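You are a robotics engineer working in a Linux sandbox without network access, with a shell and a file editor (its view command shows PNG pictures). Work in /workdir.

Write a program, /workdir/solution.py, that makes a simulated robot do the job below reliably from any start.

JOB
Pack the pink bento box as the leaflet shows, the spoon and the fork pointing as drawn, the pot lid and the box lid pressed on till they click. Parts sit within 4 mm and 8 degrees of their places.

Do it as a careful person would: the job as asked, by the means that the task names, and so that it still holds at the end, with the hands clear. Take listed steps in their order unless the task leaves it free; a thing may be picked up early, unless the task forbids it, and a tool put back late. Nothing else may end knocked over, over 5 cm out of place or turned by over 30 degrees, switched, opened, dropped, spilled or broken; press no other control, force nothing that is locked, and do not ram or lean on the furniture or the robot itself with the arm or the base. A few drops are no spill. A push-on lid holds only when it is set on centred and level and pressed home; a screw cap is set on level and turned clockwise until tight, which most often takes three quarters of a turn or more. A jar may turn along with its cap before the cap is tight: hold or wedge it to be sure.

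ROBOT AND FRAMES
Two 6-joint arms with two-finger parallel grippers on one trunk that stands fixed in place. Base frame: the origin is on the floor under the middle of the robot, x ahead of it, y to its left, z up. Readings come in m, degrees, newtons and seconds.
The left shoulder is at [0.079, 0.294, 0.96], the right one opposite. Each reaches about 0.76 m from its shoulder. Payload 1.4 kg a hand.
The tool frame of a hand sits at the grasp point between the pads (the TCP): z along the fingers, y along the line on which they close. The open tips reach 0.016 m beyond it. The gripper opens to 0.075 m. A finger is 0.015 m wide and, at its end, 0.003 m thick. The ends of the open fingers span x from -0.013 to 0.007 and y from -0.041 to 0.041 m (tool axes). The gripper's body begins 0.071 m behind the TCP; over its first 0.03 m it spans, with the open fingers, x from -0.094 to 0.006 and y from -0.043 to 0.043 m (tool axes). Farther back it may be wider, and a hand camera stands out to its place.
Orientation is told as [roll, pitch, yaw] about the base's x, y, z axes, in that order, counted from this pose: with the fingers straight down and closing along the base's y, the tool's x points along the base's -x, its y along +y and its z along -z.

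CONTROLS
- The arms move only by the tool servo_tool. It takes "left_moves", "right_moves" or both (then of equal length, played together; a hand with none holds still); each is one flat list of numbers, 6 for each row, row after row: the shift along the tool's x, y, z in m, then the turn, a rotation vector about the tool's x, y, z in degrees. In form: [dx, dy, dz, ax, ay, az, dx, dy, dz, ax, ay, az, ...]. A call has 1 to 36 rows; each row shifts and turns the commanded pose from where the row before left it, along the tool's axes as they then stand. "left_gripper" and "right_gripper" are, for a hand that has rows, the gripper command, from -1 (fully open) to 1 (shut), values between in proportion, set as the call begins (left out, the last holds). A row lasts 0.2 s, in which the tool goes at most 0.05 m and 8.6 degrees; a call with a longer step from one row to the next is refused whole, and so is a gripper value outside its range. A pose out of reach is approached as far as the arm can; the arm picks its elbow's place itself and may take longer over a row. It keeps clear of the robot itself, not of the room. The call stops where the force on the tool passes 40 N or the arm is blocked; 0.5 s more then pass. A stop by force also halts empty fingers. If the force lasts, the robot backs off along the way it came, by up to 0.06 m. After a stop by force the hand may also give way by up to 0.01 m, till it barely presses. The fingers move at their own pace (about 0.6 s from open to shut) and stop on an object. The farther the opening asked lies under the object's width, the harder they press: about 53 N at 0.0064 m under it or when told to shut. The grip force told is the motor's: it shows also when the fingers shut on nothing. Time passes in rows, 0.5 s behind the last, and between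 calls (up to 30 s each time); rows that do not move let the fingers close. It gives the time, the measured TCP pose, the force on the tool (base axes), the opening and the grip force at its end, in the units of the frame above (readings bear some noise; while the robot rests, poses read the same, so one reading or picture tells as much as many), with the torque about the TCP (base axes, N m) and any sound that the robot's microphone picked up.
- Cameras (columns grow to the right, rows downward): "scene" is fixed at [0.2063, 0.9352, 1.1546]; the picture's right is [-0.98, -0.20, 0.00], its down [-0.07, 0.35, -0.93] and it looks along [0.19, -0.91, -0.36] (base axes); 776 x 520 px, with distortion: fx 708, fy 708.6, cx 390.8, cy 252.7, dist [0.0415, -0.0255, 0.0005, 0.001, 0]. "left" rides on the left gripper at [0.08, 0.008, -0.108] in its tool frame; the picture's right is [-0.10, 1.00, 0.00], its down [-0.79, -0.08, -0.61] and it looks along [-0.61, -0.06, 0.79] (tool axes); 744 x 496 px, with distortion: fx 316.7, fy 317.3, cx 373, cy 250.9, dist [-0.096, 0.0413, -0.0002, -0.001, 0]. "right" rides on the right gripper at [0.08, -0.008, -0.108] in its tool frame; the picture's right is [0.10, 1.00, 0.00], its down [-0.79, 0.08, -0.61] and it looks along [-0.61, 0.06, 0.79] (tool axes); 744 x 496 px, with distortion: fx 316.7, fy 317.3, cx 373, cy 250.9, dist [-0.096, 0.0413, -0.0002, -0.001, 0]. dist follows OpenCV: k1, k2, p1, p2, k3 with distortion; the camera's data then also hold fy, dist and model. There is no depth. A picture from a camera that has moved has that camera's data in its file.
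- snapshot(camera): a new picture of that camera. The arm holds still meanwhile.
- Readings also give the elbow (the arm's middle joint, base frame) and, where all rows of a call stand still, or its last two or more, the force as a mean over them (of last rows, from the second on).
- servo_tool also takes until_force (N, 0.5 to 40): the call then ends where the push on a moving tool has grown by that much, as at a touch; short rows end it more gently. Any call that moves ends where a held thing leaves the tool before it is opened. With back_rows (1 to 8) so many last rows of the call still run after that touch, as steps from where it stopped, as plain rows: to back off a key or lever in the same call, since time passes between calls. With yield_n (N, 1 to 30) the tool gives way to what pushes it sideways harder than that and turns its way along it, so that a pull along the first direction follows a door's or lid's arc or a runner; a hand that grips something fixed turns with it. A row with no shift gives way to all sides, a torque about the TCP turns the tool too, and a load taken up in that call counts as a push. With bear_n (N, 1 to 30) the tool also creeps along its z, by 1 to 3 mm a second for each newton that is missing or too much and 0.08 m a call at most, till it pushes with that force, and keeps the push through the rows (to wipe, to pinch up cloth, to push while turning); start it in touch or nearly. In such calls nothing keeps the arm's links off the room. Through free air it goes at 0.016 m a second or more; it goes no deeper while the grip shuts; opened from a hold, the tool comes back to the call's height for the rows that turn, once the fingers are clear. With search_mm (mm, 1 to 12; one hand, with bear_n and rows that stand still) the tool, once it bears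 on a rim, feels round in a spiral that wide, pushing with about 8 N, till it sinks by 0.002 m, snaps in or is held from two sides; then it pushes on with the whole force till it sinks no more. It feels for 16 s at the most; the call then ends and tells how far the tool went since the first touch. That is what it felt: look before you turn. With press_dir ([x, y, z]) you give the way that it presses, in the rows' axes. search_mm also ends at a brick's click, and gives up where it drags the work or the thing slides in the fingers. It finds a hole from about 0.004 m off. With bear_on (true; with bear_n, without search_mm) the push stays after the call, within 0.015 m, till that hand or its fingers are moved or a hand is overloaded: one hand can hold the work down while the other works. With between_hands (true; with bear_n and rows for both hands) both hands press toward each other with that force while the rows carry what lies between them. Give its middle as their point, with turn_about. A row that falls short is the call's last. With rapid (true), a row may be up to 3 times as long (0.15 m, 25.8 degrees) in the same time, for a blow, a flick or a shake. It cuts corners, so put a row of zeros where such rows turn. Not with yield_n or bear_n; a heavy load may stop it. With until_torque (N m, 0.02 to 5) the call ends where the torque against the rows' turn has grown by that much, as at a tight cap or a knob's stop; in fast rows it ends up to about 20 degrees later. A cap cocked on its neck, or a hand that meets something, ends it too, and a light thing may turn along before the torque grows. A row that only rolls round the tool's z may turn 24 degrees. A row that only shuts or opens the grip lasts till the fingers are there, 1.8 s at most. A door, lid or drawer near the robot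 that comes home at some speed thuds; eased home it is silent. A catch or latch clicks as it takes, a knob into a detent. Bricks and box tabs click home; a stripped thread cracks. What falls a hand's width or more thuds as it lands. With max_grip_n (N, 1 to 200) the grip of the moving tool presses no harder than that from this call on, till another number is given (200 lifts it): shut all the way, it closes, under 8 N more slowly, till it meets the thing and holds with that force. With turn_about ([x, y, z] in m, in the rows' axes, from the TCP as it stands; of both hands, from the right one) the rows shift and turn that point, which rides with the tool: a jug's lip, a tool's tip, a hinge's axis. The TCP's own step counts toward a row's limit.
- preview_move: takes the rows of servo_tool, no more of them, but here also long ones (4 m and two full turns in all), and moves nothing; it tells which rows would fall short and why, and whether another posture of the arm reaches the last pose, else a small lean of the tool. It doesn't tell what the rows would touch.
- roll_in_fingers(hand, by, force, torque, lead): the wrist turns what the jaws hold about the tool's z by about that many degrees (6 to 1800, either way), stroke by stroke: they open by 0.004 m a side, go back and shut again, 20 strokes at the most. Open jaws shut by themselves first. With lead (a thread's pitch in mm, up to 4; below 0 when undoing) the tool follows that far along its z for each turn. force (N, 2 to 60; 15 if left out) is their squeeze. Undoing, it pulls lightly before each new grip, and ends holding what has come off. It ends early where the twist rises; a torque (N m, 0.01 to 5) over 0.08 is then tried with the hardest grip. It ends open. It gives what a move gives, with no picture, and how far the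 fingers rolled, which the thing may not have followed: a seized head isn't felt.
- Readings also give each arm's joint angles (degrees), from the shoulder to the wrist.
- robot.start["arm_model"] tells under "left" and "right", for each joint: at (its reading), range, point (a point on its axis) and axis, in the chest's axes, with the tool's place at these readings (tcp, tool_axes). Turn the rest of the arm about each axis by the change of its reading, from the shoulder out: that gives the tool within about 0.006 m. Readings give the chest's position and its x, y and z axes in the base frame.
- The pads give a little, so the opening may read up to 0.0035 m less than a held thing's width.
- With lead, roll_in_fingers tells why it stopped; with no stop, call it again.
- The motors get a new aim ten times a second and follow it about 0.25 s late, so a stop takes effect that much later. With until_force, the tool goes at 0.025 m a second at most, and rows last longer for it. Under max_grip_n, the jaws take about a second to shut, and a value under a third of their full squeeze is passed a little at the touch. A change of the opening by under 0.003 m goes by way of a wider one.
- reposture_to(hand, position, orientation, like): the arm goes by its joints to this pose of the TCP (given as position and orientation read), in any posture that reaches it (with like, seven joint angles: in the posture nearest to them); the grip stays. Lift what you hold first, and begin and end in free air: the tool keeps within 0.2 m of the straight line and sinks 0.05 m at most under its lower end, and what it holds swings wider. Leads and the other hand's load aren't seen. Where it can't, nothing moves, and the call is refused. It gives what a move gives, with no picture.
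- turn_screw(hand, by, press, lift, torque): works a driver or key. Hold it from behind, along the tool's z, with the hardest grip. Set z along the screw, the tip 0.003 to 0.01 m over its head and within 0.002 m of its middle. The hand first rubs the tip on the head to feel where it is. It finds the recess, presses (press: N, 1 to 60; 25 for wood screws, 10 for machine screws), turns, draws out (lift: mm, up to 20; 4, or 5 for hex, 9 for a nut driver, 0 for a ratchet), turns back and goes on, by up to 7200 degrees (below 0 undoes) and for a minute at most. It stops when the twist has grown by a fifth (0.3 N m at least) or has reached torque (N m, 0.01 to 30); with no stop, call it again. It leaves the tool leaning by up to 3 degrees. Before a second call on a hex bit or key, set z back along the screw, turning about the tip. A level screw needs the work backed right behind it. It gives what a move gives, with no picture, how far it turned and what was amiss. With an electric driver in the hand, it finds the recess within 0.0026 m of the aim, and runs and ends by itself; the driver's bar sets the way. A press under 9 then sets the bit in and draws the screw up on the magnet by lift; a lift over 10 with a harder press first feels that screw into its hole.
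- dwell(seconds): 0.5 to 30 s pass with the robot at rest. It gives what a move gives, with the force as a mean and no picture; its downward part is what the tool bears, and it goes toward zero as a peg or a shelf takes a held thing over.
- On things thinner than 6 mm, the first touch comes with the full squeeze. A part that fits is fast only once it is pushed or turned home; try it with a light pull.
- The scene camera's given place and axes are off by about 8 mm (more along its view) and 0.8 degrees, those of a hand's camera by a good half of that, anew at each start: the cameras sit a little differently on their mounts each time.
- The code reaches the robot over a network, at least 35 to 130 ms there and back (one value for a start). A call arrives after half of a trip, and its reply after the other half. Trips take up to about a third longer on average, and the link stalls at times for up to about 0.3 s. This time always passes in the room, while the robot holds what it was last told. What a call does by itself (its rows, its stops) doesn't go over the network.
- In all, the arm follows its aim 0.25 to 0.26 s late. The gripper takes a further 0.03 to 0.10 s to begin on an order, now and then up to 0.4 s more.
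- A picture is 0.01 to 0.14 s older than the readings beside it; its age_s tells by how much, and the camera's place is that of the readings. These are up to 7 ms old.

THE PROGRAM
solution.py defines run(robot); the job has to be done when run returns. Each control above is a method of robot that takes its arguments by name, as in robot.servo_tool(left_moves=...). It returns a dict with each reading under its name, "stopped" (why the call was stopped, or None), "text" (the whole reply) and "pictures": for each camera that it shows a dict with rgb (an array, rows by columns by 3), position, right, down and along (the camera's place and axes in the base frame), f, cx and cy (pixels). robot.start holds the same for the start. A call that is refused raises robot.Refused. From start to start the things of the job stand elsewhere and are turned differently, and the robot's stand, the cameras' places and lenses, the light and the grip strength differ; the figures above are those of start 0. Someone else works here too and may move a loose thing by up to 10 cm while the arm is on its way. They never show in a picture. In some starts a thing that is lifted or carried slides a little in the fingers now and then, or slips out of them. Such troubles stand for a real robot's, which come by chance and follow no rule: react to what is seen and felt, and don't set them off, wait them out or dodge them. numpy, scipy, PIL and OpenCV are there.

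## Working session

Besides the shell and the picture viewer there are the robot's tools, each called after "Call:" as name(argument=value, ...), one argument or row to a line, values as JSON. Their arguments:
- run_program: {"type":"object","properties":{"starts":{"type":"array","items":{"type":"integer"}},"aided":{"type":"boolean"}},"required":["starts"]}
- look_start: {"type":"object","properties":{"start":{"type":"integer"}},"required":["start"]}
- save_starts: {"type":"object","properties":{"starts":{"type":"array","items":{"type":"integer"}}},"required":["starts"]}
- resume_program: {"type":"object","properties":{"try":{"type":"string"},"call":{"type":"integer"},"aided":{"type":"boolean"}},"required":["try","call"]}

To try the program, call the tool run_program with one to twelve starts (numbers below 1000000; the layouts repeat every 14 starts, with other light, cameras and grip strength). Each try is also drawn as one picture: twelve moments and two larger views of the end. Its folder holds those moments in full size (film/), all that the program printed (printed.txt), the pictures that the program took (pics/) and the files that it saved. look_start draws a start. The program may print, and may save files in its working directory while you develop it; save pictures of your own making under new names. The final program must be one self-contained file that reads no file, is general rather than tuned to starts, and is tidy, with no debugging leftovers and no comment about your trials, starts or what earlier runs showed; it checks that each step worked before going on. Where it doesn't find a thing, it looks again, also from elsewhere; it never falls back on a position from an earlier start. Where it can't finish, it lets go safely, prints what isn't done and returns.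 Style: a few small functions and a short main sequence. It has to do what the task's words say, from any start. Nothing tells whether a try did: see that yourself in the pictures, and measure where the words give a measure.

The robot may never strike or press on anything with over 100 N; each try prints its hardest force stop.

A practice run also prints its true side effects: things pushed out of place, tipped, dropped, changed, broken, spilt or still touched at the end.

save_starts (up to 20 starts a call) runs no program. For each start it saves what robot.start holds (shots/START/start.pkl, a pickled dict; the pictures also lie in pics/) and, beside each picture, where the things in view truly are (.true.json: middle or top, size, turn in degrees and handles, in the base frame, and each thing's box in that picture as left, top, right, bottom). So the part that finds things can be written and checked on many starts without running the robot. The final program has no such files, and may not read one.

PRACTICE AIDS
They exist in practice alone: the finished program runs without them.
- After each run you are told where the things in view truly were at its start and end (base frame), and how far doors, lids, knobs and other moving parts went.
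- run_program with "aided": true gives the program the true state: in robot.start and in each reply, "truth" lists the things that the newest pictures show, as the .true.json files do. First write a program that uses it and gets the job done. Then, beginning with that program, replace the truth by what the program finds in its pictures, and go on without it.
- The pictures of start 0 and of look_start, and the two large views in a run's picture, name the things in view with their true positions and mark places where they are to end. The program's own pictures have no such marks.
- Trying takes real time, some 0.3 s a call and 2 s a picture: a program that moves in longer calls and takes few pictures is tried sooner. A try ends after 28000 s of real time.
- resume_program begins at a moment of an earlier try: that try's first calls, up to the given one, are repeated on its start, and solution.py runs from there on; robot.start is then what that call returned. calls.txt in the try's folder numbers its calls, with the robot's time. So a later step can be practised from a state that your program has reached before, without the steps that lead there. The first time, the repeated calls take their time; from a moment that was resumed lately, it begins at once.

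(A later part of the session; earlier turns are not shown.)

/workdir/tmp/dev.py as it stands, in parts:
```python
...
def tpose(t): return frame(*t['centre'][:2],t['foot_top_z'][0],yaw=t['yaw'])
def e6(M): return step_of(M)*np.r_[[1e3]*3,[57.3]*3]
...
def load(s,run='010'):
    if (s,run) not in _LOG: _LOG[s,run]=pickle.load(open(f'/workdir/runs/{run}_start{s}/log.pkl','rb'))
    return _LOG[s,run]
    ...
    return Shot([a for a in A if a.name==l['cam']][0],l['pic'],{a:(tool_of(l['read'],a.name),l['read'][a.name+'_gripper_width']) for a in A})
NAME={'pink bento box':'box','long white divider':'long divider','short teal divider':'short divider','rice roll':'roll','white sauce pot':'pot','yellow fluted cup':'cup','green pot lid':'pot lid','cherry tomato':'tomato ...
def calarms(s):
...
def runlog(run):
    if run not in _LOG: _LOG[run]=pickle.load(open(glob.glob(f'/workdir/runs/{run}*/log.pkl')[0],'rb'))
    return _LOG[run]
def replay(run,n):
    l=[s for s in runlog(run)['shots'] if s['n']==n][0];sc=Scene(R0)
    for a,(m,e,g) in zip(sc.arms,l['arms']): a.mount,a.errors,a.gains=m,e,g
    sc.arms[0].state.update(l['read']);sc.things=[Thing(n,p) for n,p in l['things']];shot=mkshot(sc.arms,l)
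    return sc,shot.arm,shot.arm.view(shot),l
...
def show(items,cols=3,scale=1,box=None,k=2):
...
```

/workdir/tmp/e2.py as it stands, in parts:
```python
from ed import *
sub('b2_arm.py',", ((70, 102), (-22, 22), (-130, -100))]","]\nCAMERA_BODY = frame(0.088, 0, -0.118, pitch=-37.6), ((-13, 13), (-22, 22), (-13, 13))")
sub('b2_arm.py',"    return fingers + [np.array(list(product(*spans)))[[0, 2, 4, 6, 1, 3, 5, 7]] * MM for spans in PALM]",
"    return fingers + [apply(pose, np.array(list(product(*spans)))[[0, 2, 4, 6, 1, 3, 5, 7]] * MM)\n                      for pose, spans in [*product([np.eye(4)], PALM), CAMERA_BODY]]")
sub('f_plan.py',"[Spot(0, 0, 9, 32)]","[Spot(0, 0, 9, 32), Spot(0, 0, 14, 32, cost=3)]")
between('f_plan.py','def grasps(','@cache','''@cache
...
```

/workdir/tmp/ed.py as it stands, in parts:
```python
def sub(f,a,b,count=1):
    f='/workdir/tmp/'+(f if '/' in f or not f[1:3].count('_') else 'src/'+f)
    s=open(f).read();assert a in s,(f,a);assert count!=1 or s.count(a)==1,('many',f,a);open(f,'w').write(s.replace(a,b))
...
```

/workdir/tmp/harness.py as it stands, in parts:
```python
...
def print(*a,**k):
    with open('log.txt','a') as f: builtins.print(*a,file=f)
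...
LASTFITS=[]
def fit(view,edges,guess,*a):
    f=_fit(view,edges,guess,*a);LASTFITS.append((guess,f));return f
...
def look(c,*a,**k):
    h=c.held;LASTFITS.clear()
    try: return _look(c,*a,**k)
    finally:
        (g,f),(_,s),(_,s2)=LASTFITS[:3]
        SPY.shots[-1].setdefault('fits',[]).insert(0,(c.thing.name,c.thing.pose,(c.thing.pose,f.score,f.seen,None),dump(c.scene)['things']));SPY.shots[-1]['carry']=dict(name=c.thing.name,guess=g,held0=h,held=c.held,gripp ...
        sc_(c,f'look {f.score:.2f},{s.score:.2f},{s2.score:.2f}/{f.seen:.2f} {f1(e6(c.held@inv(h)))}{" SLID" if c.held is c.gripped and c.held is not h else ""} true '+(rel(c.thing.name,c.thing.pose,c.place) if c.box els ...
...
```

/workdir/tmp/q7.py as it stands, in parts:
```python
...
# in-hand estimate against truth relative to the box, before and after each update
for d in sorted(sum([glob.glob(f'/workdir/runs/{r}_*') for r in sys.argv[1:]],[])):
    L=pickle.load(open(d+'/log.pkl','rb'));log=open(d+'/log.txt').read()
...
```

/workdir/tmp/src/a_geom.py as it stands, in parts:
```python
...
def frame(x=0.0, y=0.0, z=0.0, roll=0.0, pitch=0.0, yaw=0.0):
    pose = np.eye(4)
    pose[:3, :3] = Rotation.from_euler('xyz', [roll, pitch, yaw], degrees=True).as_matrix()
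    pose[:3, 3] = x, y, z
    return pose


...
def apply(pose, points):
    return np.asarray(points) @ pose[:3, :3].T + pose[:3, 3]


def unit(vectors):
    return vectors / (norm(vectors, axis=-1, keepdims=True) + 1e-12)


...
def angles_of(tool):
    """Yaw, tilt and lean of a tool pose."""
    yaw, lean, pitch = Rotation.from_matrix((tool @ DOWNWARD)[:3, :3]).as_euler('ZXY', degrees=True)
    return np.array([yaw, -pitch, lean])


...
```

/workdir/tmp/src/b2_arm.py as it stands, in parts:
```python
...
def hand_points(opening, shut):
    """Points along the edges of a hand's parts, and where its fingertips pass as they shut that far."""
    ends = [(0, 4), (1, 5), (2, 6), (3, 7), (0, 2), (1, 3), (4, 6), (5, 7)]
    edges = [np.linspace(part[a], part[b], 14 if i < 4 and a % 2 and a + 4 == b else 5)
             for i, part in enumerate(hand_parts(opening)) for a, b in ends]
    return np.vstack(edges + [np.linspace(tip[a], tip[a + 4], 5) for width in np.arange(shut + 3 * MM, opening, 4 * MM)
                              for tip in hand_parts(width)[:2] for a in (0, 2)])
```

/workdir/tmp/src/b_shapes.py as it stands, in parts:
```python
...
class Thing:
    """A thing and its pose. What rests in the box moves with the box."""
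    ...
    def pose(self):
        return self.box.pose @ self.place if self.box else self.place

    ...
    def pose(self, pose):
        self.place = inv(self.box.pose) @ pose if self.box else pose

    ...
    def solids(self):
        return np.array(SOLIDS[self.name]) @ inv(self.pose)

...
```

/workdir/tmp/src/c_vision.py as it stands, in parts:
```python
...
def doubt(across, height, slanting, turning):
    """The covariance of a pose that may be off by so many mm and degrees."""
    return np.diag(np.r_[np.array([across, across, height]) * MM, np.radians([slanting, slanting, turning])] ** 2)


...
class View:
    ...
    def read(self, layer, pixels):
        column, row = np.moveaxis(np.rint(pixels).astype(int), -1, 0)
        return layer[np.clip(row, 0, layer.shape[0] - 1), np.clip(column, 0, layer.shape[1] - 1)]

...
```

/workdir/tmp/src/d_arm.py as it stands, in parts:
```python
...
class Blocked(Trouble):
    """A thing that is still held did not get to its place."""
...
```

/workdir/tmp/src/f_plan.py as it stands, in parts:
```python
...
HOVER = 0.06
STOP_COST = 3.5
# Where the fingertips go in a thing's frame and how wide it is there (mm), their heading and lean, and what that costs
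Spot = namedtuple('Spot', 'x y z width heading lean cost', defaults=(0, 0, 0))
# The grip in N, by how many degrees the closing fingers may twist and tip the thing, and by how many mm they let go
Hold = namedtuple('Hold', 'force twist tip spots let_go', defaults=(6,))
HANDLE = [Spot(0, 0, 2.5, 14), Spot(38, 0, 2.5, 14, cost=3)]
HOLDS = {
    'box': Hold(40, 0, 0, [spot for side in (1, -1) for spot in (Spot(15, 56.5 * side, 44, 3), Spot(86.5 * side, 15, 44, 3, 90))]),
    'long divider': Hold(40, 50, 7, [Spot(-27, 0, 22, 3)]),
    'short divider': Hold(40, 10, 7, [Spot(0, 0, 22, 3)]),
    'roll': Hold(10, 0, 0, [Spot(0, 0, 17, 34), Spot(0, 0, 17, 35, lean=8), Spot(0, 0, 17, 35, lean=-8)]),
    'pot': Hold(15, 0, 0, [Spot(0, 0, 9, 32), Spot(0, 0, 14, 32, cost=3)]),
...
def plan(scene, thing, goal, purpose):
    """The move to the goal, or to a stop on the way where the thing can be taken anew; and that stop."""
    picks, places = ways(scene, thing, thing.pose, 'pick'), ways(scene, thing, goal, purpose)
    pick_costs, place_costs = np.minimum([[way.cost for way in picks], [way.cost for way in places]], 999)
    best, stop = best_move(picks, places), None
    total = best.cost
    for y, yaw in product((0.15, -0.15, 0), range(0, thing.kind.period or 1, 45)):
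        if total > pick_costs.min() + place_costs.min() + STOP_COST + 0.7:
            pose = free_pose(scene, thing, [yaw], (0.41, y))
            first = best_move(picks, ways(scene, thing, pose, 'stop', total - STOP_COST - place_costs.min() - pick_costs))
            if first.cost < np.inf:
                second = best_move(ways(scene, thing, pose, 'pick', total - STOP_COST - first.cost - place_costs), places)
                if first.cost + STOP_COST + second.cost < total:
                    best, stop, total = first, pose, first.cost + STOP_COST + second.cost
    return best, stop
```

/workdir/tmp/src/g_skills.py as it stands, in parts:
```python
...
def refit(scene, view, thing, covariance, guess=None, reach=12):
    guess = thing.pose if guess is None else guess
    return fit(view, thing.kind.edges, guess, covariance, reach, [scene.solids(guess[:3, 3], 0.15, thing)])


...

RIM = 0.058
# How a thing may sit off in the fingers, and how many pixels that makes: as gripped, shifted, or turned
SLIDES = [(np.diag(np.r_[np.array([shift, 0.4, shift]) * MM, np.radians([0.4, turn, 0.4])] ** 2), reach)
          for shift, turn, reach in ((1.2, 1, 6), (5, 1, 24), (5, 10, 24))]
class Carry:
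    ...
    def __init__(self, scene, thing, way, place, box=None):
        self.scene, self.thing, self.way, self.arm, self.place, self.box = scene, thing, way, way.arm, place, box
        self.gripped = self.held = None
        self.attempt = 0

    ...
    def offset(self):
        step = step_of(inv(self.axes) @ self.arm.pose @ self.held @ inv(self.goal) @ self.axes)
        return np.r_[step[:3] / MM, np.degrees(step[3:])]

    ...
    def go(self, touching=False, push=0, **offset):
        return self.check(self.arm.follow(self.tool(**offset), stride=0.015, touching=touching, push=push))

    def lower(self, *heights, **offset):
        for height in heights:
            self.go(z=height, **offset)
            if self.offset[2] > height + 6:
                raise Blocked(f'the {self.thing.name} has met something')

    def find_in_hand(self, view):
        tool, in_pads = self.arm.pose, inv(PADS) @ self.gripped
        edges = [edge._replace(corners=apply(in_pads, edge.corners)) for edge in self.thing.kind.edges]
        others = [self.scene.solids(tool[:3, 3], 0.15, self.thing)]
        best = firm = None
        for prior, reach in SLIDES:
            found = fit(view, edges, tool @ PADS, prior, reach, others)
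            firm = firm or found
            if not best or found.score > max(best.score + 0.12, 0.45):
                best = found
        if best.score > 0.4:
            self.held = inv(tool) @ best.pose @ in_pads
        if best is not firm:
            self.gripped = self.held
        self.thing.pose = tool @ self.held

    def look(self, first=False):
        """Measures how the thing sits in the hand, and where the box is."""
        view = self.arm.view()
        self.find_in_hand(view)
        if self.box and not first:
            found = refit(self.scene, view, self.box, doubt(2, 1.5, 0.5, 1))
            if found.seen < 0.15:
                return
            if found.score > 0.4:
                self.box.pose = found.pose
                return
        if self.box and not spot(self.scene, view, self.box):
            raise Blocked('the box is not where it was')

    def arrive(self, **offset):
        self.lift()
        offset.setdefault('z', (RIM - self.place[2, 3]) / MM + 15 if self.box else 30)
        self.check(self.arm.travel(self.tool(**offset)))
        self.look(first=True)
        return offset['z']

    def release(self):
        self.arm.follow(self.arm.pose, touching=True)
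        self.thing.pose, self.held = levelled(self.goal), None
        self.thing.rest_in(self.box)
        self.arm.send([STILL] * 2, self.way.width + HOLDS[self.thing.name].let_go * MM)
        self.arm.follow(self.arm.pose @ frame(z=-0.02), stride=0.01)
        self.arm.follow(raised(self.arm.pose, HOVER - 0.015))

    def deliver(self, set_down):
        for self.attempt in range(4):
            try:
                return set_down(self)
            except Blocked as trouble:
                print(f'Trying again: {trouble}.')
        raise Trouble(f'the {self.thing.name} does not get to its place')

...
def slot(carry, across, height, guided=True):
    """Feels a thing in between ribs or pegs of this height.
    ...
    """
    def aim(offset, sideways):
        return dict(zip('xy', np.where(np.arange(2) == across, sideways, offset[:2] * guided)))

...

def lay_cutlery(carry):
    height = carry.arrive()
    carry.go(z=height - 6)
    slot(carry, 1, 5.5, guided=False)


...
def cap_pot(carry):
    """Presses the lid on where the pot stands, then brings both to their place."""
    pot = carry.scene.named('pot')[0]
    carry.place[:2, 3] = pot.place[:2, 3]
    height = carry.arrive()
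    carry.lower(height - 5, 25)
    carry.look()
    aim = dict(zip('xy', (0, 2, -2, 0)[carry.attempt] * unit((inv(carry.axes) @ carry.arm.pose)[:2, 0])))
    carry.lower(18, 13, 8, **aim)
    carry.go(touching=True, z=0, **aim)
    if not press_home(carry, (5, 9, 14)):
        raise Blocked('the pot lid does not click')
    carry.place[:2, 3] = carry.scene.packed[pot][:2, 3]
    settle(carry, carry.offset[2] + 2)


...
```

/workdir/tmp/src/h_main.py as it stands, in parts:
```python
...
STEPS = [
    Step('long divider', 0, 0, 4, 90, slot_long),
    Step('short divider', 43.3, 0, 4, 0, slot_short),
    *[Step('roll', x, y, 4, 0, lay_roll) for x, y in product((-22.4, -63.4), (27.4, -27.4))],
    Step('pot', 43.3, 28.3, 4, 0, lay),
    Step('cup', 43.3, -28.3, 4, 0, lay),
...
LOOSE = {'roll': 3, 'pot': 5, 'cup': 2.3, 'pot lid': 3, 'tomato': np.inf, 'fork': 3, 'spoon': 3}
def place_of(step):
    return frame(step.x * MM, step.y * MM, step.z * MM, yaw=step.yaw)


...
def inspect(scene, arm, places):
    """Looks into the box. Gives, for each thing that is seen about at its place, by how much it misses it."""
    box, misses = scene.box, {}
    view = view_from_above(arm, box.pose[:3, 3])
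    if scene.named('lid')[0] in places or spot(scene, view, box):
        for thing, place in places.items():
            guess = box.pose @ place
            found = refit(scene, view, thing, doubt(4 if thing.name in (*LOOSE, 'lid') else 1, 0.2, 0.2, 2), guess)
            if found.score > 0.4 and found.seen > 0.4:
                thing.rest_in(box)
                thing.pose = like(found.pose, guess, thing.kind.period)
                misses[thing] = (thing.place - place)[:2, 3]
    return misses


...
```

```bash
cd /workdir && awk "/== step 9 /,/== step 10 /" runs/026_start46/log.txt | grep -v "fit box" | sed -E 's/roll [^;]*; //g' | cut -c1-230 | tail -n +14 | head -42
```

```text
   [515] goT z2.0 off [-0.5 1.6 4.9 0.4 0.3 -0.1] F [-1.2 0.5 1.3] w 25.4
   [516] goT z2.0 off [-1.3 2.1 4.3 0.4 0.4 -0.2] F [0.5 0.3 1.5] w 25.4
   [517] go z6.0 off [-1.1 1.5 7.4 0.5 0.3 -0.0] F [0.5 -0.5 -1.2] w 25.4
   [518] goT z2.0 off [-0.5 2.2 5.5 0.3 0.5 -0.3] F [-0.4 -0.8 2.5] w 25.4
   [519] goT z2.0 off [-1.5 1.5 4.5 0.5 0.3 -0.1] F [-2.0 -0.1 1.4] w 25.4
   [520] go z6.0 off [-1.2 2.5 6.8 0.4 0.4 -0.0] F [1.3 -1.3 -1.4] w 25.4
   [521] goT z2.0 off [-1.1 0.0 5.7 0.1 0.3 -0.2] F [0.1 -0.9 2.3] w 25.4
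   [522] goT z2.0 off [-1.4 0.8 4.8 0.2 0.3 -0.1] F [1.2 -1.4 3.1] w 25.4
   [523] before release true ? off [-1.4 0.8 4.8 0.2 0.3 -0.1] F [1.2 -1.4 3.1] w 25.4
   [529] INSPECT l cup 0.93/0.76 [1.0 0.1]=[1.3 -0.1 0.0]; pot lid 0.99/1.00 [0.1 0.8]=[0.3 0.5 1.0]; tomato 0.53/1.00 [0.1 4.7]=[-0.5 4.0 0.0]
  SHIFT cup [0.6 2.4]
   [540] gripped w 42.3 slid [1.3 0.0 -0.4 0.0 0.6 0.0]
   [541] go z5.0 x0.2 y3.9 off [0.2 2.3 3.7 -0.5 0.5 0.1] F [0.7 1.1 -0.5] w 42.3
   [542] look 0.45,0.46,0.52/0.47 [-0.6 -0.1 -0.2 -0.1 -1.4 0.0] true [0.8 2.2 4.3] yaw 0.0 tilt 0 off [-0.5 2.1 3.1 -1.7 0.1 0.1] F [0.7 1.1 -0.5] w 42.3
   [543] go z4.0 off [-2.5 0.6 8.6 -0.6 0.7 0.1] F [-3.7 -2.9 0.7] w 42.3
   [544] goT z2.0 off [0.9 0.2 2.0 0.0 -0.1 0.0] F [0.3 -0.2 -0.1] w 42.3
   [545] before release true [0.7 0.2 3.3] yaw 0.0 tilt 1 off [0.9 0.2 2.0 0.0 -0.1 0.0] F [0.3 -0.2 -0.1] w 42.3
   [551] INSPECT r cup 0.81/0.84 [3.9 -1.1]=[3.2 -1.2 0.0]; pot lid 0.88/1.00 [-0.1 0.4]=[0.3 0.5 1.0]; tomato 0.98/0.69 [1.8 2.4]=[1.4 2.9 0.0]
  SHIFT cup [2.8 0.6]
   [561] gripped w 42.9 slid [4.6 0.0 4.1 0.0 0.6 0.0]
   [562] go z5.0 x0.5 y-0.8 off [-0.7 -0.0 6.4 0.3 0.4 -0.2] F [0.3 0.5 -1.6] w 42.9
   [563] look 0.00,0.00,0.00/0.00 [0.0 0.0 -0.0 0.0 0.0 0.0] true [1.7 1.4 10.3] yaw -0.0 tilt 0 off [-0.3 0.7 6.0 0.4 0.3 0.5] F [0.3 0.5 -1.6] w 42.9
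   [564] go z4.0 off [-0.4 0.1 5.7 0.0 0.5 -0.2] F [-1.6 0.1 0.7] w 42.9
   [565] goT z2.0 off [0.2 -0.8 1.9 0.0 -0.1 -0.0] F [-1.3 0.6 1.3] w 42.9
   [566] before release true [1.7 1.4 6.3] yaw -0.0 tilt 1 off [0.2 -0.8 1.9 0.0 -0.1 -0.0] F [-1.3 0.6 1.3] w 42.9
   [572] INSPECT l cup 0.92/1.00 [0.2 -0.4]=[0.3 -0.0 0.0]; pot lid 0.99/1.00 [-0.5 1.1]=[0.3 1.5 1.0]; tomato 0.67/1.00 [0.1 3.2]=[0.4 3.0 0.0]
  SHIFT cup [0.1 1.4]
   [581] gripped w 42.3 slid [-0.2 0.0 -0.4 0.0 0.0 0.0]
   [582] go z5.0 x0.3 y1.3 off [0.3 0.7 3.6 -0.1 -0.2 0.1] F [-0.2 -1.1 -1.1] w 42.3
   [583] look 0.61,0.63,0.62/0.43 [-0.7 -0.1 -0.4 0.0 -0.3 -0.0] true [1.2 1.8 3.5] yaw 0.0 tilt 1 off [0.6 0.7 3.7 -0.3 -0.4 -0.2] F [-0.2 -1.1 -1.1] w 42.3
   [584] go z4.0 off [-0.0 0.7 5.8 0.1 0.3 -0.1] F [1.4 -2.4 -0.6] w 42.3
   [585] goT z2.0 off [-0.6 1.5 3.4 0.4 0.1 -0.1] F [-0.8 -0.3 0.8] w 42.3
   [586] goT z2.0 off [-0.2 0.6 3.0 0.1 0.1 -0.0] F [-0.3 0.3 0.3] w 42.3
   [587] before release true [1.2 1.8 3.5] yaw 0.0 tilt 0 off [-0.2 0.6 3.0 0.1 0.1 -0.0] F [-0.3 0.3 0.3] w 42.3
   [593] INSPECT l cup 0.93/1.00 [0.7 -0.3]=[1.3 -0.1 0.0]; pot lid 0.99/1.00 [-0.9 1.1]=[-0.7 1.5 1.0]; tomato 0.62/1.00 [0.3 3.5]=[0.5 4.0 0.0]
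  SHIFT cup [0.5 1.6]
   [604] gripped w 42.5 slid [1.3 0.0 1.0 0.0 0.1 0.0]
   [605] go z5.0 x0.4 y1.5 off [0.8 1.1 1.7 0.0 -0.2 0.2] F [-0.9 -0.2 -0.5] w 42.5
   [606] look 0.55,0.55,0.54/0.46 [0.5 -0.1 0.9 0.1 0.0 -0.0] true [2.1 2.8 0.7] yaw 0.0 tilt 1 off [0.3 2.4 -0.3 0.2 -0.1 0.1] F [-0.9 -0.2 -0.5] w 42.5
   [607] go z4.0 off [-0.3 0.1 4.5 0.2 -0.2 0.1] F [1.0 1.2 -1.3] w 42.5
   [608] goT z2.0 off [-0.4 -1.1 2.5 -0.1 0.1 -0.0] F [0.7 0.7 -0.4] w 42.5
   [609] goT z2.0 off [0.0 1.1 0.7 0.0 -0.1 -0.0] F [0.1 0.8 0.2] w 42.5
```

```bash
cd /workdir/tmp && cat > q6.py <<'E'
from dev import *
show([('026_start48',311),('026_start48',426),('026_start43',308),('026_start43',293)],2,1.2,(0,0,744,496),k=6)
for n,prior,reach in ((311,doubt(2,1.5,.5,1),12),(426,doubt(6,2,.5,4),24)):
    sc,a,v,l=replay('026_start48',n);name,g,f,things=[x for x in l['fits'] if x[0]=='box'][0][:4]
    sc.things=[Thing(m,p) for m,p in things];b=sc.box
    T=tpose([t for t in l['truth'] if 'bento box'==t['name'][-9:]][0])
    for dx,dy in ((0,0),(3,0),(-3,0),(0,3),(0,-3)):
      for r in (reach,6):
        t0=time.time();f=refit(sc,v,b,prior,g@frame(dx*MM,dy*MM),r);print(n,dx,dy,r,round(f.score,2),round(f.seen,2),e6(inv(T)@f.pose).round(1),round(time.time()-t0,2))
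E
OMP_NUM_THREADS=1 python q6.py
```

```text
311 0 0 12 0.6 0.57 [-0.5  1.1  1.9  0.6 -0.5 -0.4] 0.16
311 0 0 6 0.62 0.59 [1.3 3.7 1.1 1.  0.2 0.6] 0.12
311 3 0 12 0.59 0.57 [-0.4  1.2  1.8  0.7 -0.5 -0.4] 0.15
311 3 0 6 0.49 0.59 [3.1 2.4 1.3 0.6 0.6 1.3] 0.1
311 -3 0 12 0.59 0.57 [-0.6  1.   1.9  0.6 -0.6 -0.4] 0.14
311 -3 0 6 0.61 0.59 [1.2 3.7 1.1 0.9 0.2 0.6] 0.12
311 0 3 12 0.59 0.57 [-0.4  1.3  1.8  0.7 -0.5 -0.3] 0.18
311 0 3 6 0.33 0.59 [ 0.4  3.4  1.8 -0.3  0.  -1.2] 0.12
311 0 -3 12 0.59 0.57 [-0.6  1.   1.9  0.6 -0.6 -0.4] 0.16
311 0 -3 6 0.52 0.58 [ 0.3  1.2  1.6  0.5 -0.2 -0.1] 0.12
426 0 0 24 0.81 0.32 [-4.7  0.1  0.1 -0.5 -0.8  1. ] 0.17
426 0 0 6 0.95 0.28 [-0.8  2.3  1.8  0.1 -0.1 -0.2] 0.1
426 3 0 24 0.81 0.31 [-4.5  0.3  0.2 -0.5 -0.8  1. ] 0.16
426 3 0 6 0.73 0.32 [ 0.8  3.2  2.6  0.8 -0.5  0.7] 0.09
426 -3 0 24 0.79 0.32 [-4.9 -0.8 -0.3 -0.1 -0.5  0.4] 0.15
426 -3 0 6 0.95 0.28 [-0.8  2.3  1.8  0.1 -0.1 -0.2] 0.09
426 0 3 24 0.92 0.29 [-0.9  2.3  1.8  0.1 -0.1 -0.2] 0.15
426 0 3 6 0.95 0.28 [-0.8  2.4  1.8  0.1 -0.1 -0.2] 0.09
426 0 -3 24 0.68 0.36 [-4.9 -1.3 -0.6  0.1 -0.3  0.1] 0.15
426 0 -3 6 0.6 0.42 [-5.8 -3.7 -1.8  1.   0.5 -1.2] 0.09
```

View /workdir/tmp/m0.png

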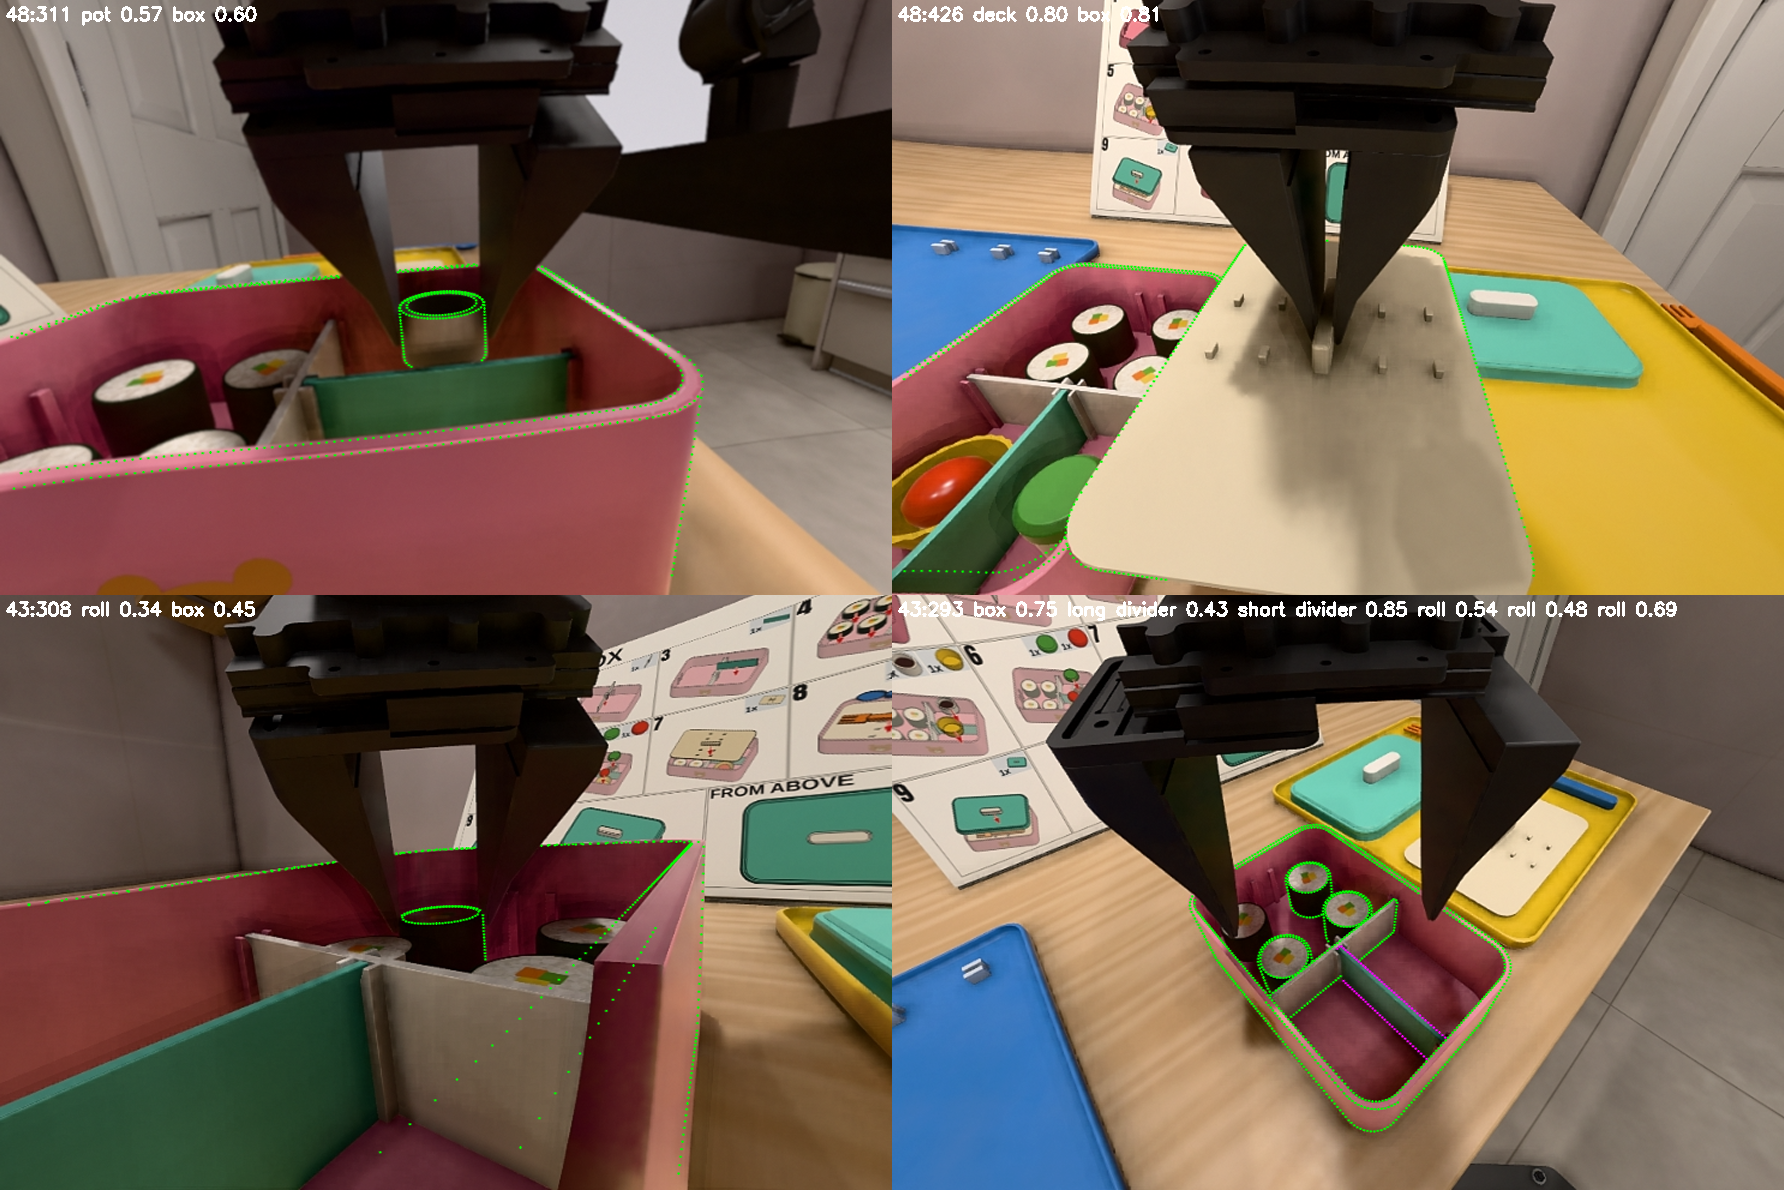

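```bash
cd /workdir/tmp && cat > q8.py <<'E'
from dev import *
import sys,os,re
rows=[]
for d in sorted(sum([glob.glob(f'/workdir/runs/{r}_*') for r in sys.argv[1:]],[])):
    if d.endswith('47'): continue
    L=pickle.load(open(d+'/log.pkl','rb'));S=L['shots']
    for p,s in zip(S,S[1:]):
        c=s.get('carry')
        if not c or c['box'] is None or c['name'] not in('roll','pot','cup','pot lid','tomato'): continue
        if not(15<c['offset'][2]<35) or not p.get('carry'): continue
        T=[t for t in s['truth'] if NAME.get(t['name'])==c['name']];B=[t for t in s['truth'] if NAME.get(t['name'])=='box']
        bf=[x for x in s['fits'] if x[0]=='box']
        if not T or not B or not bf: continue
        tool=c['guess']@inv(PADS);h=KINDS[c['name']].size[2]/2*MM
        est=[apply(inv(b)@tool@H,[0,0,h]) for b in (bf[0][1],c['box']) for H in (c['held0'],c['held'])]
        t=min(T,key=lambda t:norm(np.array(t['centre'])-apply(c['box'],est[3])));tru=apply(inv(tpose(B[0])),t['centre'])
        ax=unit((inv(c['box'])@tool)[:2,0]);R=np.array([ax,[-ax[1],ax[0]]])
        e=np.array([np.r_[R@(x-tru)[:2],(x-tru)[2]] for x in est])*1e3
        rows.append((d[-11:],s['n'],c['name'],angles_of(tool)[1],bf[0][2][1],bf[0][2][2],s['fits'][0][2][1],e))
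def rep(tag,R):
    if len(R)<3: return
    E=np.array([r[-1] for r in R]);print(f'{tag:22s} n={len(R):3d}',' | '.join(' '.join(f'{E[:,k,j].mean():+.1f}/{E[:,k,j].std():.1f}' for j in range(3)) for k in range(4)))
print('old box old held | old box new held | new box old held | both new')
rep('all',rows)
for n in('roll','pot','cup','pot lid','tomato'): rep(n,[r for r in rows if r[2]==n])
for a,b in((-5,12),(12,22),(22,28),(28,60)): rep(f'tilt {a}-{b}',[r for r in rows if a<=r[3]<b])
for a,b in((0,.6),(.6,.7),(.7,.8),(.8,1.1)): rep(f'score {a}-{b}',[r for r in rows if a<=r[4]<b])
for r in rows:
    if norm(r[-1][3,:2])>2.3: print(r[:3],np.round(r[3:7],2),r[-1][[0,3]].round(1).tolist())
E
OMP_NUM_THREADS=1 python q8.py 022 024 026
```

```text
old box old held | old box new held | new box old held | both new
all                    n=138 -0.2/1.9 -0.1/1.1 -0.1/3.3 | -0.4/2.2 -0.1/1.1 -0.2/3.3 | -0.3/1.8 -0.2/0.6 +0.0/3.4 | -0.6/2.1 -0.1/0.6 -0.1/3.4
roll                   n= 67 -0.1/1.2 -0.0/1.0 +0.3/0.6 | -0.3/1.4 -0.0/1.0 +0.3/0.6 | -0.3/1.1 -0.0/0.6 +0.4/0.5 | -0.5/1.2 -0.0/0.6 +0.3/0.4
pot                    n= 16 +0.3/1.7 -0.9/1.0 +0.2/0.8 | +0.3/1.8 -0.9/1.0 +0.2/0.9 | -0.5/1.8 -0.1/0.4 +0.2/0.8 | -0.5/2.1 -0.1/0.4 +0.2/0.9
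cup                    n= 16 -0.9/1.1 +0.4/1.0 -0.4/0.5 | -0.3/1.0 +0.5/1.0 -0.1/0.4 | -0.8/1.1 +0.1/0.6 -0.2/0.6 | -0.2/0.8 +0.1/0.7 +0.2/0.5
pot lid                n= 21 -1.3/1.9 +0.2/1.1 -0.1/0.7 | -2.3/3.1 +0.2/1.1 -0.4/0.6 | -1.3/1.6 -0.1/0.5 -0.1/0.7 | -2.4/3.0 -0.1/0.4 -0.4/0.5
tomato                 n= 18 +1.5/2.9 -0.4/1.0 -1.4/9.0 | +0.6/3.3 -0.4/1.0 -1.8/8.9 | +1.7/2.8 -0.8/0.5 -1.2/9.1 | +0.8/3.0 -0.7/0.5 -1.6/9.0
tilt -5-12             n= 12 -0.6/0.8 -0.0/0.8 -0.3/0.5 | -0.4/1.0 -0.1/0.8 -0.1/0.6 | -0.4/0.8 -0.2/0.5 +0.0/0.5 | -0.1/0.9 -0.3/0.5 +0.2/0.6
tilt 12-22             n= 36 -0.2/1.2 +0.1/1.0 +0.3/0.9 | -0.7/1.3 +0.2/1.0 +0.1/0.8 | -0.3/1.4 -0.2/0.7 +0.4/0.9 | -0.9/1.3 -0.2/0.7 +0.2/0.8
tilt 22-28             n= 37 -0.2/2.6 +0.1/0.9 -0.9/6.2 | -0.3/2.6 +0.1/1.0 -1.0/6.2 | -0.4/2.5 -0.0/0.5 -0.8/6.3 | -0.4/2.4 +0.0/0.5 -0.8/6.3
tilt 28-60             n= 53 +0.0/1.8 -0.4/1.2 +0.3/0.7 | -0.4/2.6 -0.4/1.2 +0.2/0.8 | -0.2/1.7 -0.2/0.6 +0.3/0.7 | -0.6/2.5 -0.2/0.6 +0.2/0.7
score 0-0.6            n=  4 -1.3/2.1 -1.1/1.1 -0.6/1.1 | -2.1/1.3 -1.1/1.2 -0.9/0.9 | -2.6/2.2 -0.1/0.2 -0.8/0.9 | -3.5/1.6 -0.1/0.2 -1.0/0.7
score 0.6-0.7          n= 10 -1.0/2.0 +0.3/1.5 -0.0/0.9 | -2.8/4.1 +0.3/1.6 -0.3/0.7 | -1.0/2.1 -0.3/0.6 +0.0/1.1 | -2.9/4.0 -0.3/0.6 -0.3/0.9
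score 0.7-0.8          n= 20 +0.0/1.9 -0.4/1.0 +0.1/0.7 | -0.1/2.2 -0.4/1.0 +0.1/0.8 | -0.1/1.7 -0.3/0.5 +0.2/0.8 | -0.3/1.8 -0.3/0.6 +0.1/0.8
score 0.8-1.1          n=104 -0.1/1.8 -0.1/1.0 -0.1/3.8 | -0.2/1.8 -0.0/1.0 -0.2/3.8 | -0.2/1.7 -0.1/0.6 +0.0/3.9 | -0.3/1.7 -0.1/0.6 -0.0/3.8
('022_start28', 415, 'pot lid') [29.26  0.81  0.68  0.96] [[-4.4, 0.8, -1.1], [-4.8, -0.1, -1.3]]
('022_start30', 353, 'pot') [25.61  0.79  0.61  0.02] [[-2.7, -0.5, -0.2], [-3.8, 0.4, -1.1]]
('022_start30', 499, 'pot lid') [40.14  0.6   0.63  0.27] [[-3.2, 0.7, -0.6], [-3.4, 0.0, -0.8]]
('022_start30', 509, 'pot lid') [40.07  0.61  0.68  0.5 ] [[-3.3, -0.3, -1.4], [-3.6, -0.5, -0.9]]
('022_start30', 519, 'pot lid') [41.87  0.61  0.68  0.18] [[-1.4, 0.8, -0.7], [-3.1, 0.1, -0.9]]
('022_start30', 529, 'pot lid') [42.29  0.62  0.63  0.41] [[-3.7, -1.3, -0.4], [-3.9, -0.9, -0.1]]
('022_start30', 539, 'pot lid') [42.17  0.63  0.65  0.35] [[-4.0, -0.2, -0.7], [-3.2, -0.6, -0.7]]
('022_start30', 611, 'tomato') [20.98  0.75  0.84  0.42] [[-1.2, -0.2, -0.3], [-3.8, -0.9, -1.5]]
('022_start33', 984, 'pot lid') [25.21  0.9   0.66  0.89] [[-2.7, -1.1, 0.1], [-2.7, 0.2, 0.3]]
('022_start34', 271, 'pot') [35.34  0.52  0.6   0.29] [[-3.5, -1.8, -2.4], [-5.7, 0.2, -2.3]]
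('022_start34', 417, 'pot lid') [25.3   0.73  0.53  0.84] [[-3.5, 0.5, -1.0], [-3.8, 0.3, -1.6]]
('024_start36', 248, 'roll') [20.33  0.92  0.43  0.62] [[-1.8, 0.5, -0.3], [-2.7, 1.2, -0.6]]
('024_start38', 313, 'roll') [10.31  0.82  0.44  0.67] [[-0.8, -0.4, -1.6], [-2.4, -0.4, -0.8]]
('024_start39', 530, 'tomato') [22.59  0.89  0.81  0.03] [[12.2, -0.3, -38.1], [11.8, -0.4, -38.5]]
('024_start40', 189, 'roll') [20.55  0.87  0.44  0.7 ] [[-2.0, 2.4, -0.0], [-1.9, 1.7, 0.4]]
('024_start41', 215, 'roll') [20.8   0.96  0.45  0.68] [[-1.6, 1.9, 0.4], [-2.7, 1.4, 0.2]]
('026_start42', 349, 'pot') [28.97  0.74  0.64  0.65] [[3.1, -2.7, 1.0], [2.6, -1.0, 1.0]]
('026_start44', 346, 'pot lid') [39.97  0.69  0.67  0.37] [[0.5, 2.8, 0.7], [-13.8, 0.5, -1.3]]
('026_start48', 174, 'roll') [20.76  0.97  0.42  0.8 ] [[-1.6, -1.0, 0.9], [-2.4, -0.7, 0.1]]
('026_start48', 311, 'pot') [36.47  0.6   0.57  0.57] [[0.6, -2.3, 0.1], [-3.7, -0.2, -0.7]]
```

```bash
cd /workdir/tmp && cat ed.py && cp -r src src_old5 && cat > e1.py <<'E'
from ed import *
sub('b2_arm.py','''    edges = [np.linspace(part[a], part[b], 14 if i < 4 and a % 2 and a + 4 == b else 5)
             for i, part in enumerate(hand_parts(opening)) for a, b in ends]
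''','''    edges = [np.linspace(part[a], part[b], 14 if i < 4 and a % 2 and a + 4 == b else 5)
             for i, part in enumerate(hand_parts(opening)) for a, b in ends]
    edges += [np.linspace(part[a], part[a + 1], 12) for part in hand_parts(opening)[-3:] for a in (2, 4, 6)]
''')
sub('f_plan.py','''STOP_COST = 3.5
''','')
sub('f_plan.py','''# The grip in N, by how many degrees the closing fingers may twist and tip the thing, and by how many mm they let go
Hold = namedtuple('Hold', 'force twist tip spots let_go', defaults=(6,))''','''# The grip in N, by how many degrees the closing fingers may twist and tip the thing, by how many mm they let go,
# and what it costs to set it down on the way
Hold = namedtuple('Hold', 'force twist tip spots let_go stop', defaults=(6, 3.5))''')
sub('f_plan.py',"[Spot(-27, 0, 22, 3)]),","[Spot(-27, 0, 22, 3)], let_go=22, stop=5),")
sub('f_plan.py',"[Spot(0, 0, 22, 3)]),","[Spot(0, 0, 22, 3)], let_go=14, stop=40),")
sub('f_plan.py','''    total = best.cost
''','''    total, stop_cost = best.cost, HOLDS[thing.name].stop
''')
s=open('src/f_plan.py').read().replace('STOP_COST','stop_cost');open('src/f_plan.py','w').write(s)
sub('g_skills.py','''    return fit(view, thing.kind.edges, guess, covariance, reach, [scene.solids(guess[:3, 3], 0.15, thing)])''',
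'''    others = [scene.solids(guess[:3, 3], 0.15, thing)]
    return max((fit(view, thing.kind.edges, guess, covariance, span, others) for span in (reach, 6)), key=lambda f: f.score)''')
sub('g_skills.py','''    def find_in_hand(self, view):
''','''    def find_in_hand(self, view, margin):
        """A slide is believed if it fits better by the margin. Dividers are seen edge-on and show none."""
''')
sub('g_skills.py','''        for prior, reach in SLIDES:''','''        for prior, reach in SLIDES[:1] if 'divider' in self.thing.name else SLIDES:''')
sub('g_skills.py','best.score + 0.12, 0.45','best.score + margin, 0.45')
sub('g_skills.py','self.find_in_hand(view)','self.find_in_hand(view, 0.12 if first else 0.22)')
sub('g_skills.py','''        for self.attempt in range(4):''','''        for self.nudge in NUDGES:''')
sub('g_skills.py','self.attempt = 0','self.nudge = 0')
sub('g_skills.py','''RIM = 0.058
''','''RIM = 0.058
NUDGES = (0, 1.3, -1.3, 2.6, -2.6, 0)  # the mm by which one attempt after the other aims aside
''')
sub('g_skills.py',"(0, 2, -2, 0)[carry.attempt] * unit","1.5 * carry.nudge * unit")
s=open('src/g_skills.py').read()
a=s.index("    def aim(offset, sideways):");b=s.index("def lay_cutlery")
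s=s[:a]+'''    def aim(sideways):
        return dict(zip('xy', np.where(np.arange(2) == across, sideways, carry.offset[:2] * guided)))

    carry.go(z=height + 11, **aim(0))
    carry.look()
    line = aim(carry.nudge)
    carry.lower(height + 7, height + 4, **line)
    for z in np.arange(height - 8, -3, -10):
        carry.go(touching=True, z=z, **line)
        if carry.offset[2] > z + 6:
            break
        line = aim(carry.offset[across])
    carry.look()
    if carry.offset[2] > height / 2.6 + 1 or abs(carry.offset[across]) > 3.5:
        raise Blocked(f'the {carry.thing.name} does not slip in')
    carry.go(touching=True, z=-3, **aim(carry.offset[across]))
    carry.release()


def slot_long(carry):
    """It goes in askew, so that the walls centre it as it is turned straight."""
    height = carry.arrive(yaw=28)
    carry.lower(height - 5, height - 11, 46, yaw=28)
    carry.go(touching=True, z=45, yaw=12)
    carry.go(touching=True, z=45)
    slot(carry, 0, 35)


def slot_short(carry):
    """It is first brought against the end wall."""
    height = carry.arrive(x=-9)
    carry.lower(height - 5, height - 11, 46, x=-9)
    carry.go(touching=True, z=46, x=-1)
    carry.go(touching=True, z=46, x=4.5)
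    slot(carry, 1, 35)


'''+s[b:]
open('src/g_skills.py','w').write(s)
sub('h_main.py','''            if found.score > 0.4 and found.seen > 0.4:
''','''            if found.score > 0.36 and found.seen > 0.4 and norm((found.pose - guess)[:2, 3]) < 4 * leeway * MM:
''')
sub('h_main.py','''            guess = box.pose @ place
            found = refit(scene, view, thing, doubt(4 if thing.name in (*LOOSE, 'lid') else 1, 0.2, 0.2, 2), guess)
''','''            guess, leeway = box.pose @ place, 4 if thing.name in (*LOOSE, 'lid') else 1
            found = refit(scene, view, thing, doubt(leeway, 0.2, 0.2, 2), guess)
''')
sub('../harness.py',"(g,f),(_,s),(_,s2)=LASTFITS[:3]","(g,f),(_,s),(_,s2)=LASTFITS[:1]*3 if 'divider' in c.thing.name else LASTFITS[:3]")
E
python e1.py && cat > q9.py <<'E'
from dev import *
# scores of present and absent things in the inspection pictures
R={}
for d in sorted(glob.glob('/workdir/runs/026_*')):
    if d[-2:] in('45','47'): continue
    run=d.split('/')[-1]
    for l in runlog(run)['shots']:
        if 'packed' not in l: continue
        sc,a,v,l=replay(run,l['n']);k=len(l['packed']);bf=[x for x in l['fits'] if x[0]=='box']
        if not bf: continue
        sc.things=[Thing(m,p) for m,p in l['fits'][-1][3]];sc.box.pose=bf[0][2][0]
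        for j,pres in((k-1,1),(k,0)):
            if j>12: continue
            st=STEPS[j];th=sc.things[l['packed'][j][0]] if pres else Thing(st.name,np.eye(4));lee=4 if st.name in LOOSE else 1
            f=refit(sc,v,th,doubt(lee,.2,.2,2),sc.box.pose@place_of(st));R.setdefault((st.name,pres),[]).append(f.score)
for k in sorted(R): print(k,np.sort(R[k]).round(2))
E
OMP_NUM_THREADS=1 python q9.py
```

```text
def sub(f,a,b,count=1):
    f='/workdir/tmp/'+(f if '/' in f or not f[1:3].count('_') else 'src/'+f)
    s=open(f).read();assert a in s,(f,a);assert count!=1 or s.count(a)==1,('many',f,a);open(f,'w').write(s.replace(a,b))
def between(f,a,b,new):
    f='/workdir/tmp/'+(f if '/' in f or not f[1:3].count('_') else 'src/'+f)
    s=open(f).read();i=s.index(a);j=s.index(b,i+1) if b else len(s);open(f,'w').write(s[:i]+new+s[j:])Traceback (most recent call last):
  File "/workdir/tmp/e1.py", line 86, in <module>
    sub('../harness.py',"(g,f),(_,s),(_,s2)=LASTFITS[:3]","(g,f),(_,s),(_,s2)=LASTFITS[:1]*3 if 'divider' in c.thing.name else LASTFITS[:3]")
    ~~~^^^^^^^^^^^^^^^^^^^^^^^^^^^^^^^^^^^^^^^^^^^^^^^^^^^^^^^^^^^^^^^^^^^^^^^^^^^^^^^^^^^^^^^^^^^^^^^^^^^^^^^^^^^^^^^^^^^^^^^^^^^^^^^^^^^^^^
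  File "/workdir/tmp/ed.py", line 3, in sub
    s=open(f).read();assert a in s,(f,a);assert count!=1 or s.count(a)==1,('many',f,a);open(f,'w').write(s.replace(a,b))
      ~~~~^^^
FileNotFoundError: [Errno 2] No such file or directory: '/workdir/tmp/../harness.py'
python3.13: can't open file '/workdir/tmp/q9.py': [Errno 2] No such file or directory
```

```bash
cd /workdir/tmp && python - <<'E'
from ed import *
sub('harness.py',"(g,f),(_,s),(_,s2)=LASTFITS[:3]","(g,f),(_,s),(_,s2)=LASTFITS[:1]*3 if 'divider' in c.thing.name else LASTFITS[:3]")
E
cat > q9.py <<'E'
from dev import *
# scores of present and absent things in the inspection pictures
R={}
for d in sorted(glob.glob('/workdir/runs/026_*')):
    if d[-2:] in('45','47'): continue
    run=d.split('/')[-1]
    for l in runlog(run)['shots']:
        if 'packed' not in l: continue
        sc,a,v,l=replay(run,l['n']);k=len(l['packed']);bf=[x for x in l['fits'] if x[0]=='box']
        if not bf: continue
        sc.things=[Thing(m,p) for m,p in l['fits'][-1][3]];sc.box.pose=bf[0][2][0]
        for j,pres in((k-1,1),(k,0)):
            if j>13: continue
            st=STEPS[j];th=sc.things[l['packed'][j][0]] if pres else Thing(st.name,np.eye(4));lee=4 if st.name in (*LOOSE,'lid') else 1
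            f=refit(sc,v,th,doubt(lee,.2,.2,2),sc.box.pose@place_of(st));R.setdefault((st.name,pres),[]).append(f.score)
for k in sorted(R): print(k,np.sort(R[k]).round(2))
E
OMP_NUM_THREADS=1 python q9.py
```

```text
('cup', 0) [0. 0. 0. 0. 0. 0. 0. 0.]
('cup', 1) [0.87 0.87 0.89 0.94 0.95 0.95]
('deck', 0) [0.   0.   0.01 0.01 0.01 0.01 0.02 0.05 0.07]
('deck', 1) [0.56 0.67 0.75 0.78 0.8 ]
('fork', 0) [0. 0. 0. 0. 0.]
('fork', 1) [0.64 0.64 0.69 0.7  0.7  0.78]
('lid', 0) [0.06 0.06 0.06 0.07 0.07]
('long divider', 1) [0.63 0.64 0.67 0.72 0.89]
('pot', 0) [0.09 0.1  0.1  0.1  0.11 0.13 0.14]
('pot', 1) [0.84 0.88 0.89 0.89 0.89 0.91 0.91 0.93]
('pot lid', 0) [0.   0.   0.   0.   0.   0.13]
('pot lid', 1) [0.65 0.92 0.93 0.99 1.  ]
('roll', 0) [0.   0.   0.   0.   0.   0.   0.   0.   0.01 0.01 0.01 0.02 0.02 0.03 0.03 0.03 0.04 0.05 0.05 0.07 0.09]
('roll', 1) [0.4  0.42 0.43 0.47 0.51 0.52 0.56 0.58 0.58 0.6  0.61 0.62 0.63 0.63 0.64 0.64 0.65 0.67 0.68 0.69 0.69 0.71 0.71]
('short divider', 0) [0. 0. 0. 0. 0.]
('short divider', 1) [0.51 0.52 0.59 0.6  0.72]
('spoon', 0) [0. 0. 0. 0. 0. 0.]
('spoon', 1) [0.63 0.75 0.87 0.89 0.9 ]
('tomato', 0) [0. 0. 0. 0. 0.]
('tomato', 1) [0.53 0.56 0.64 0.66 0.67 0.71 0.76 0.97 0.98]
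```

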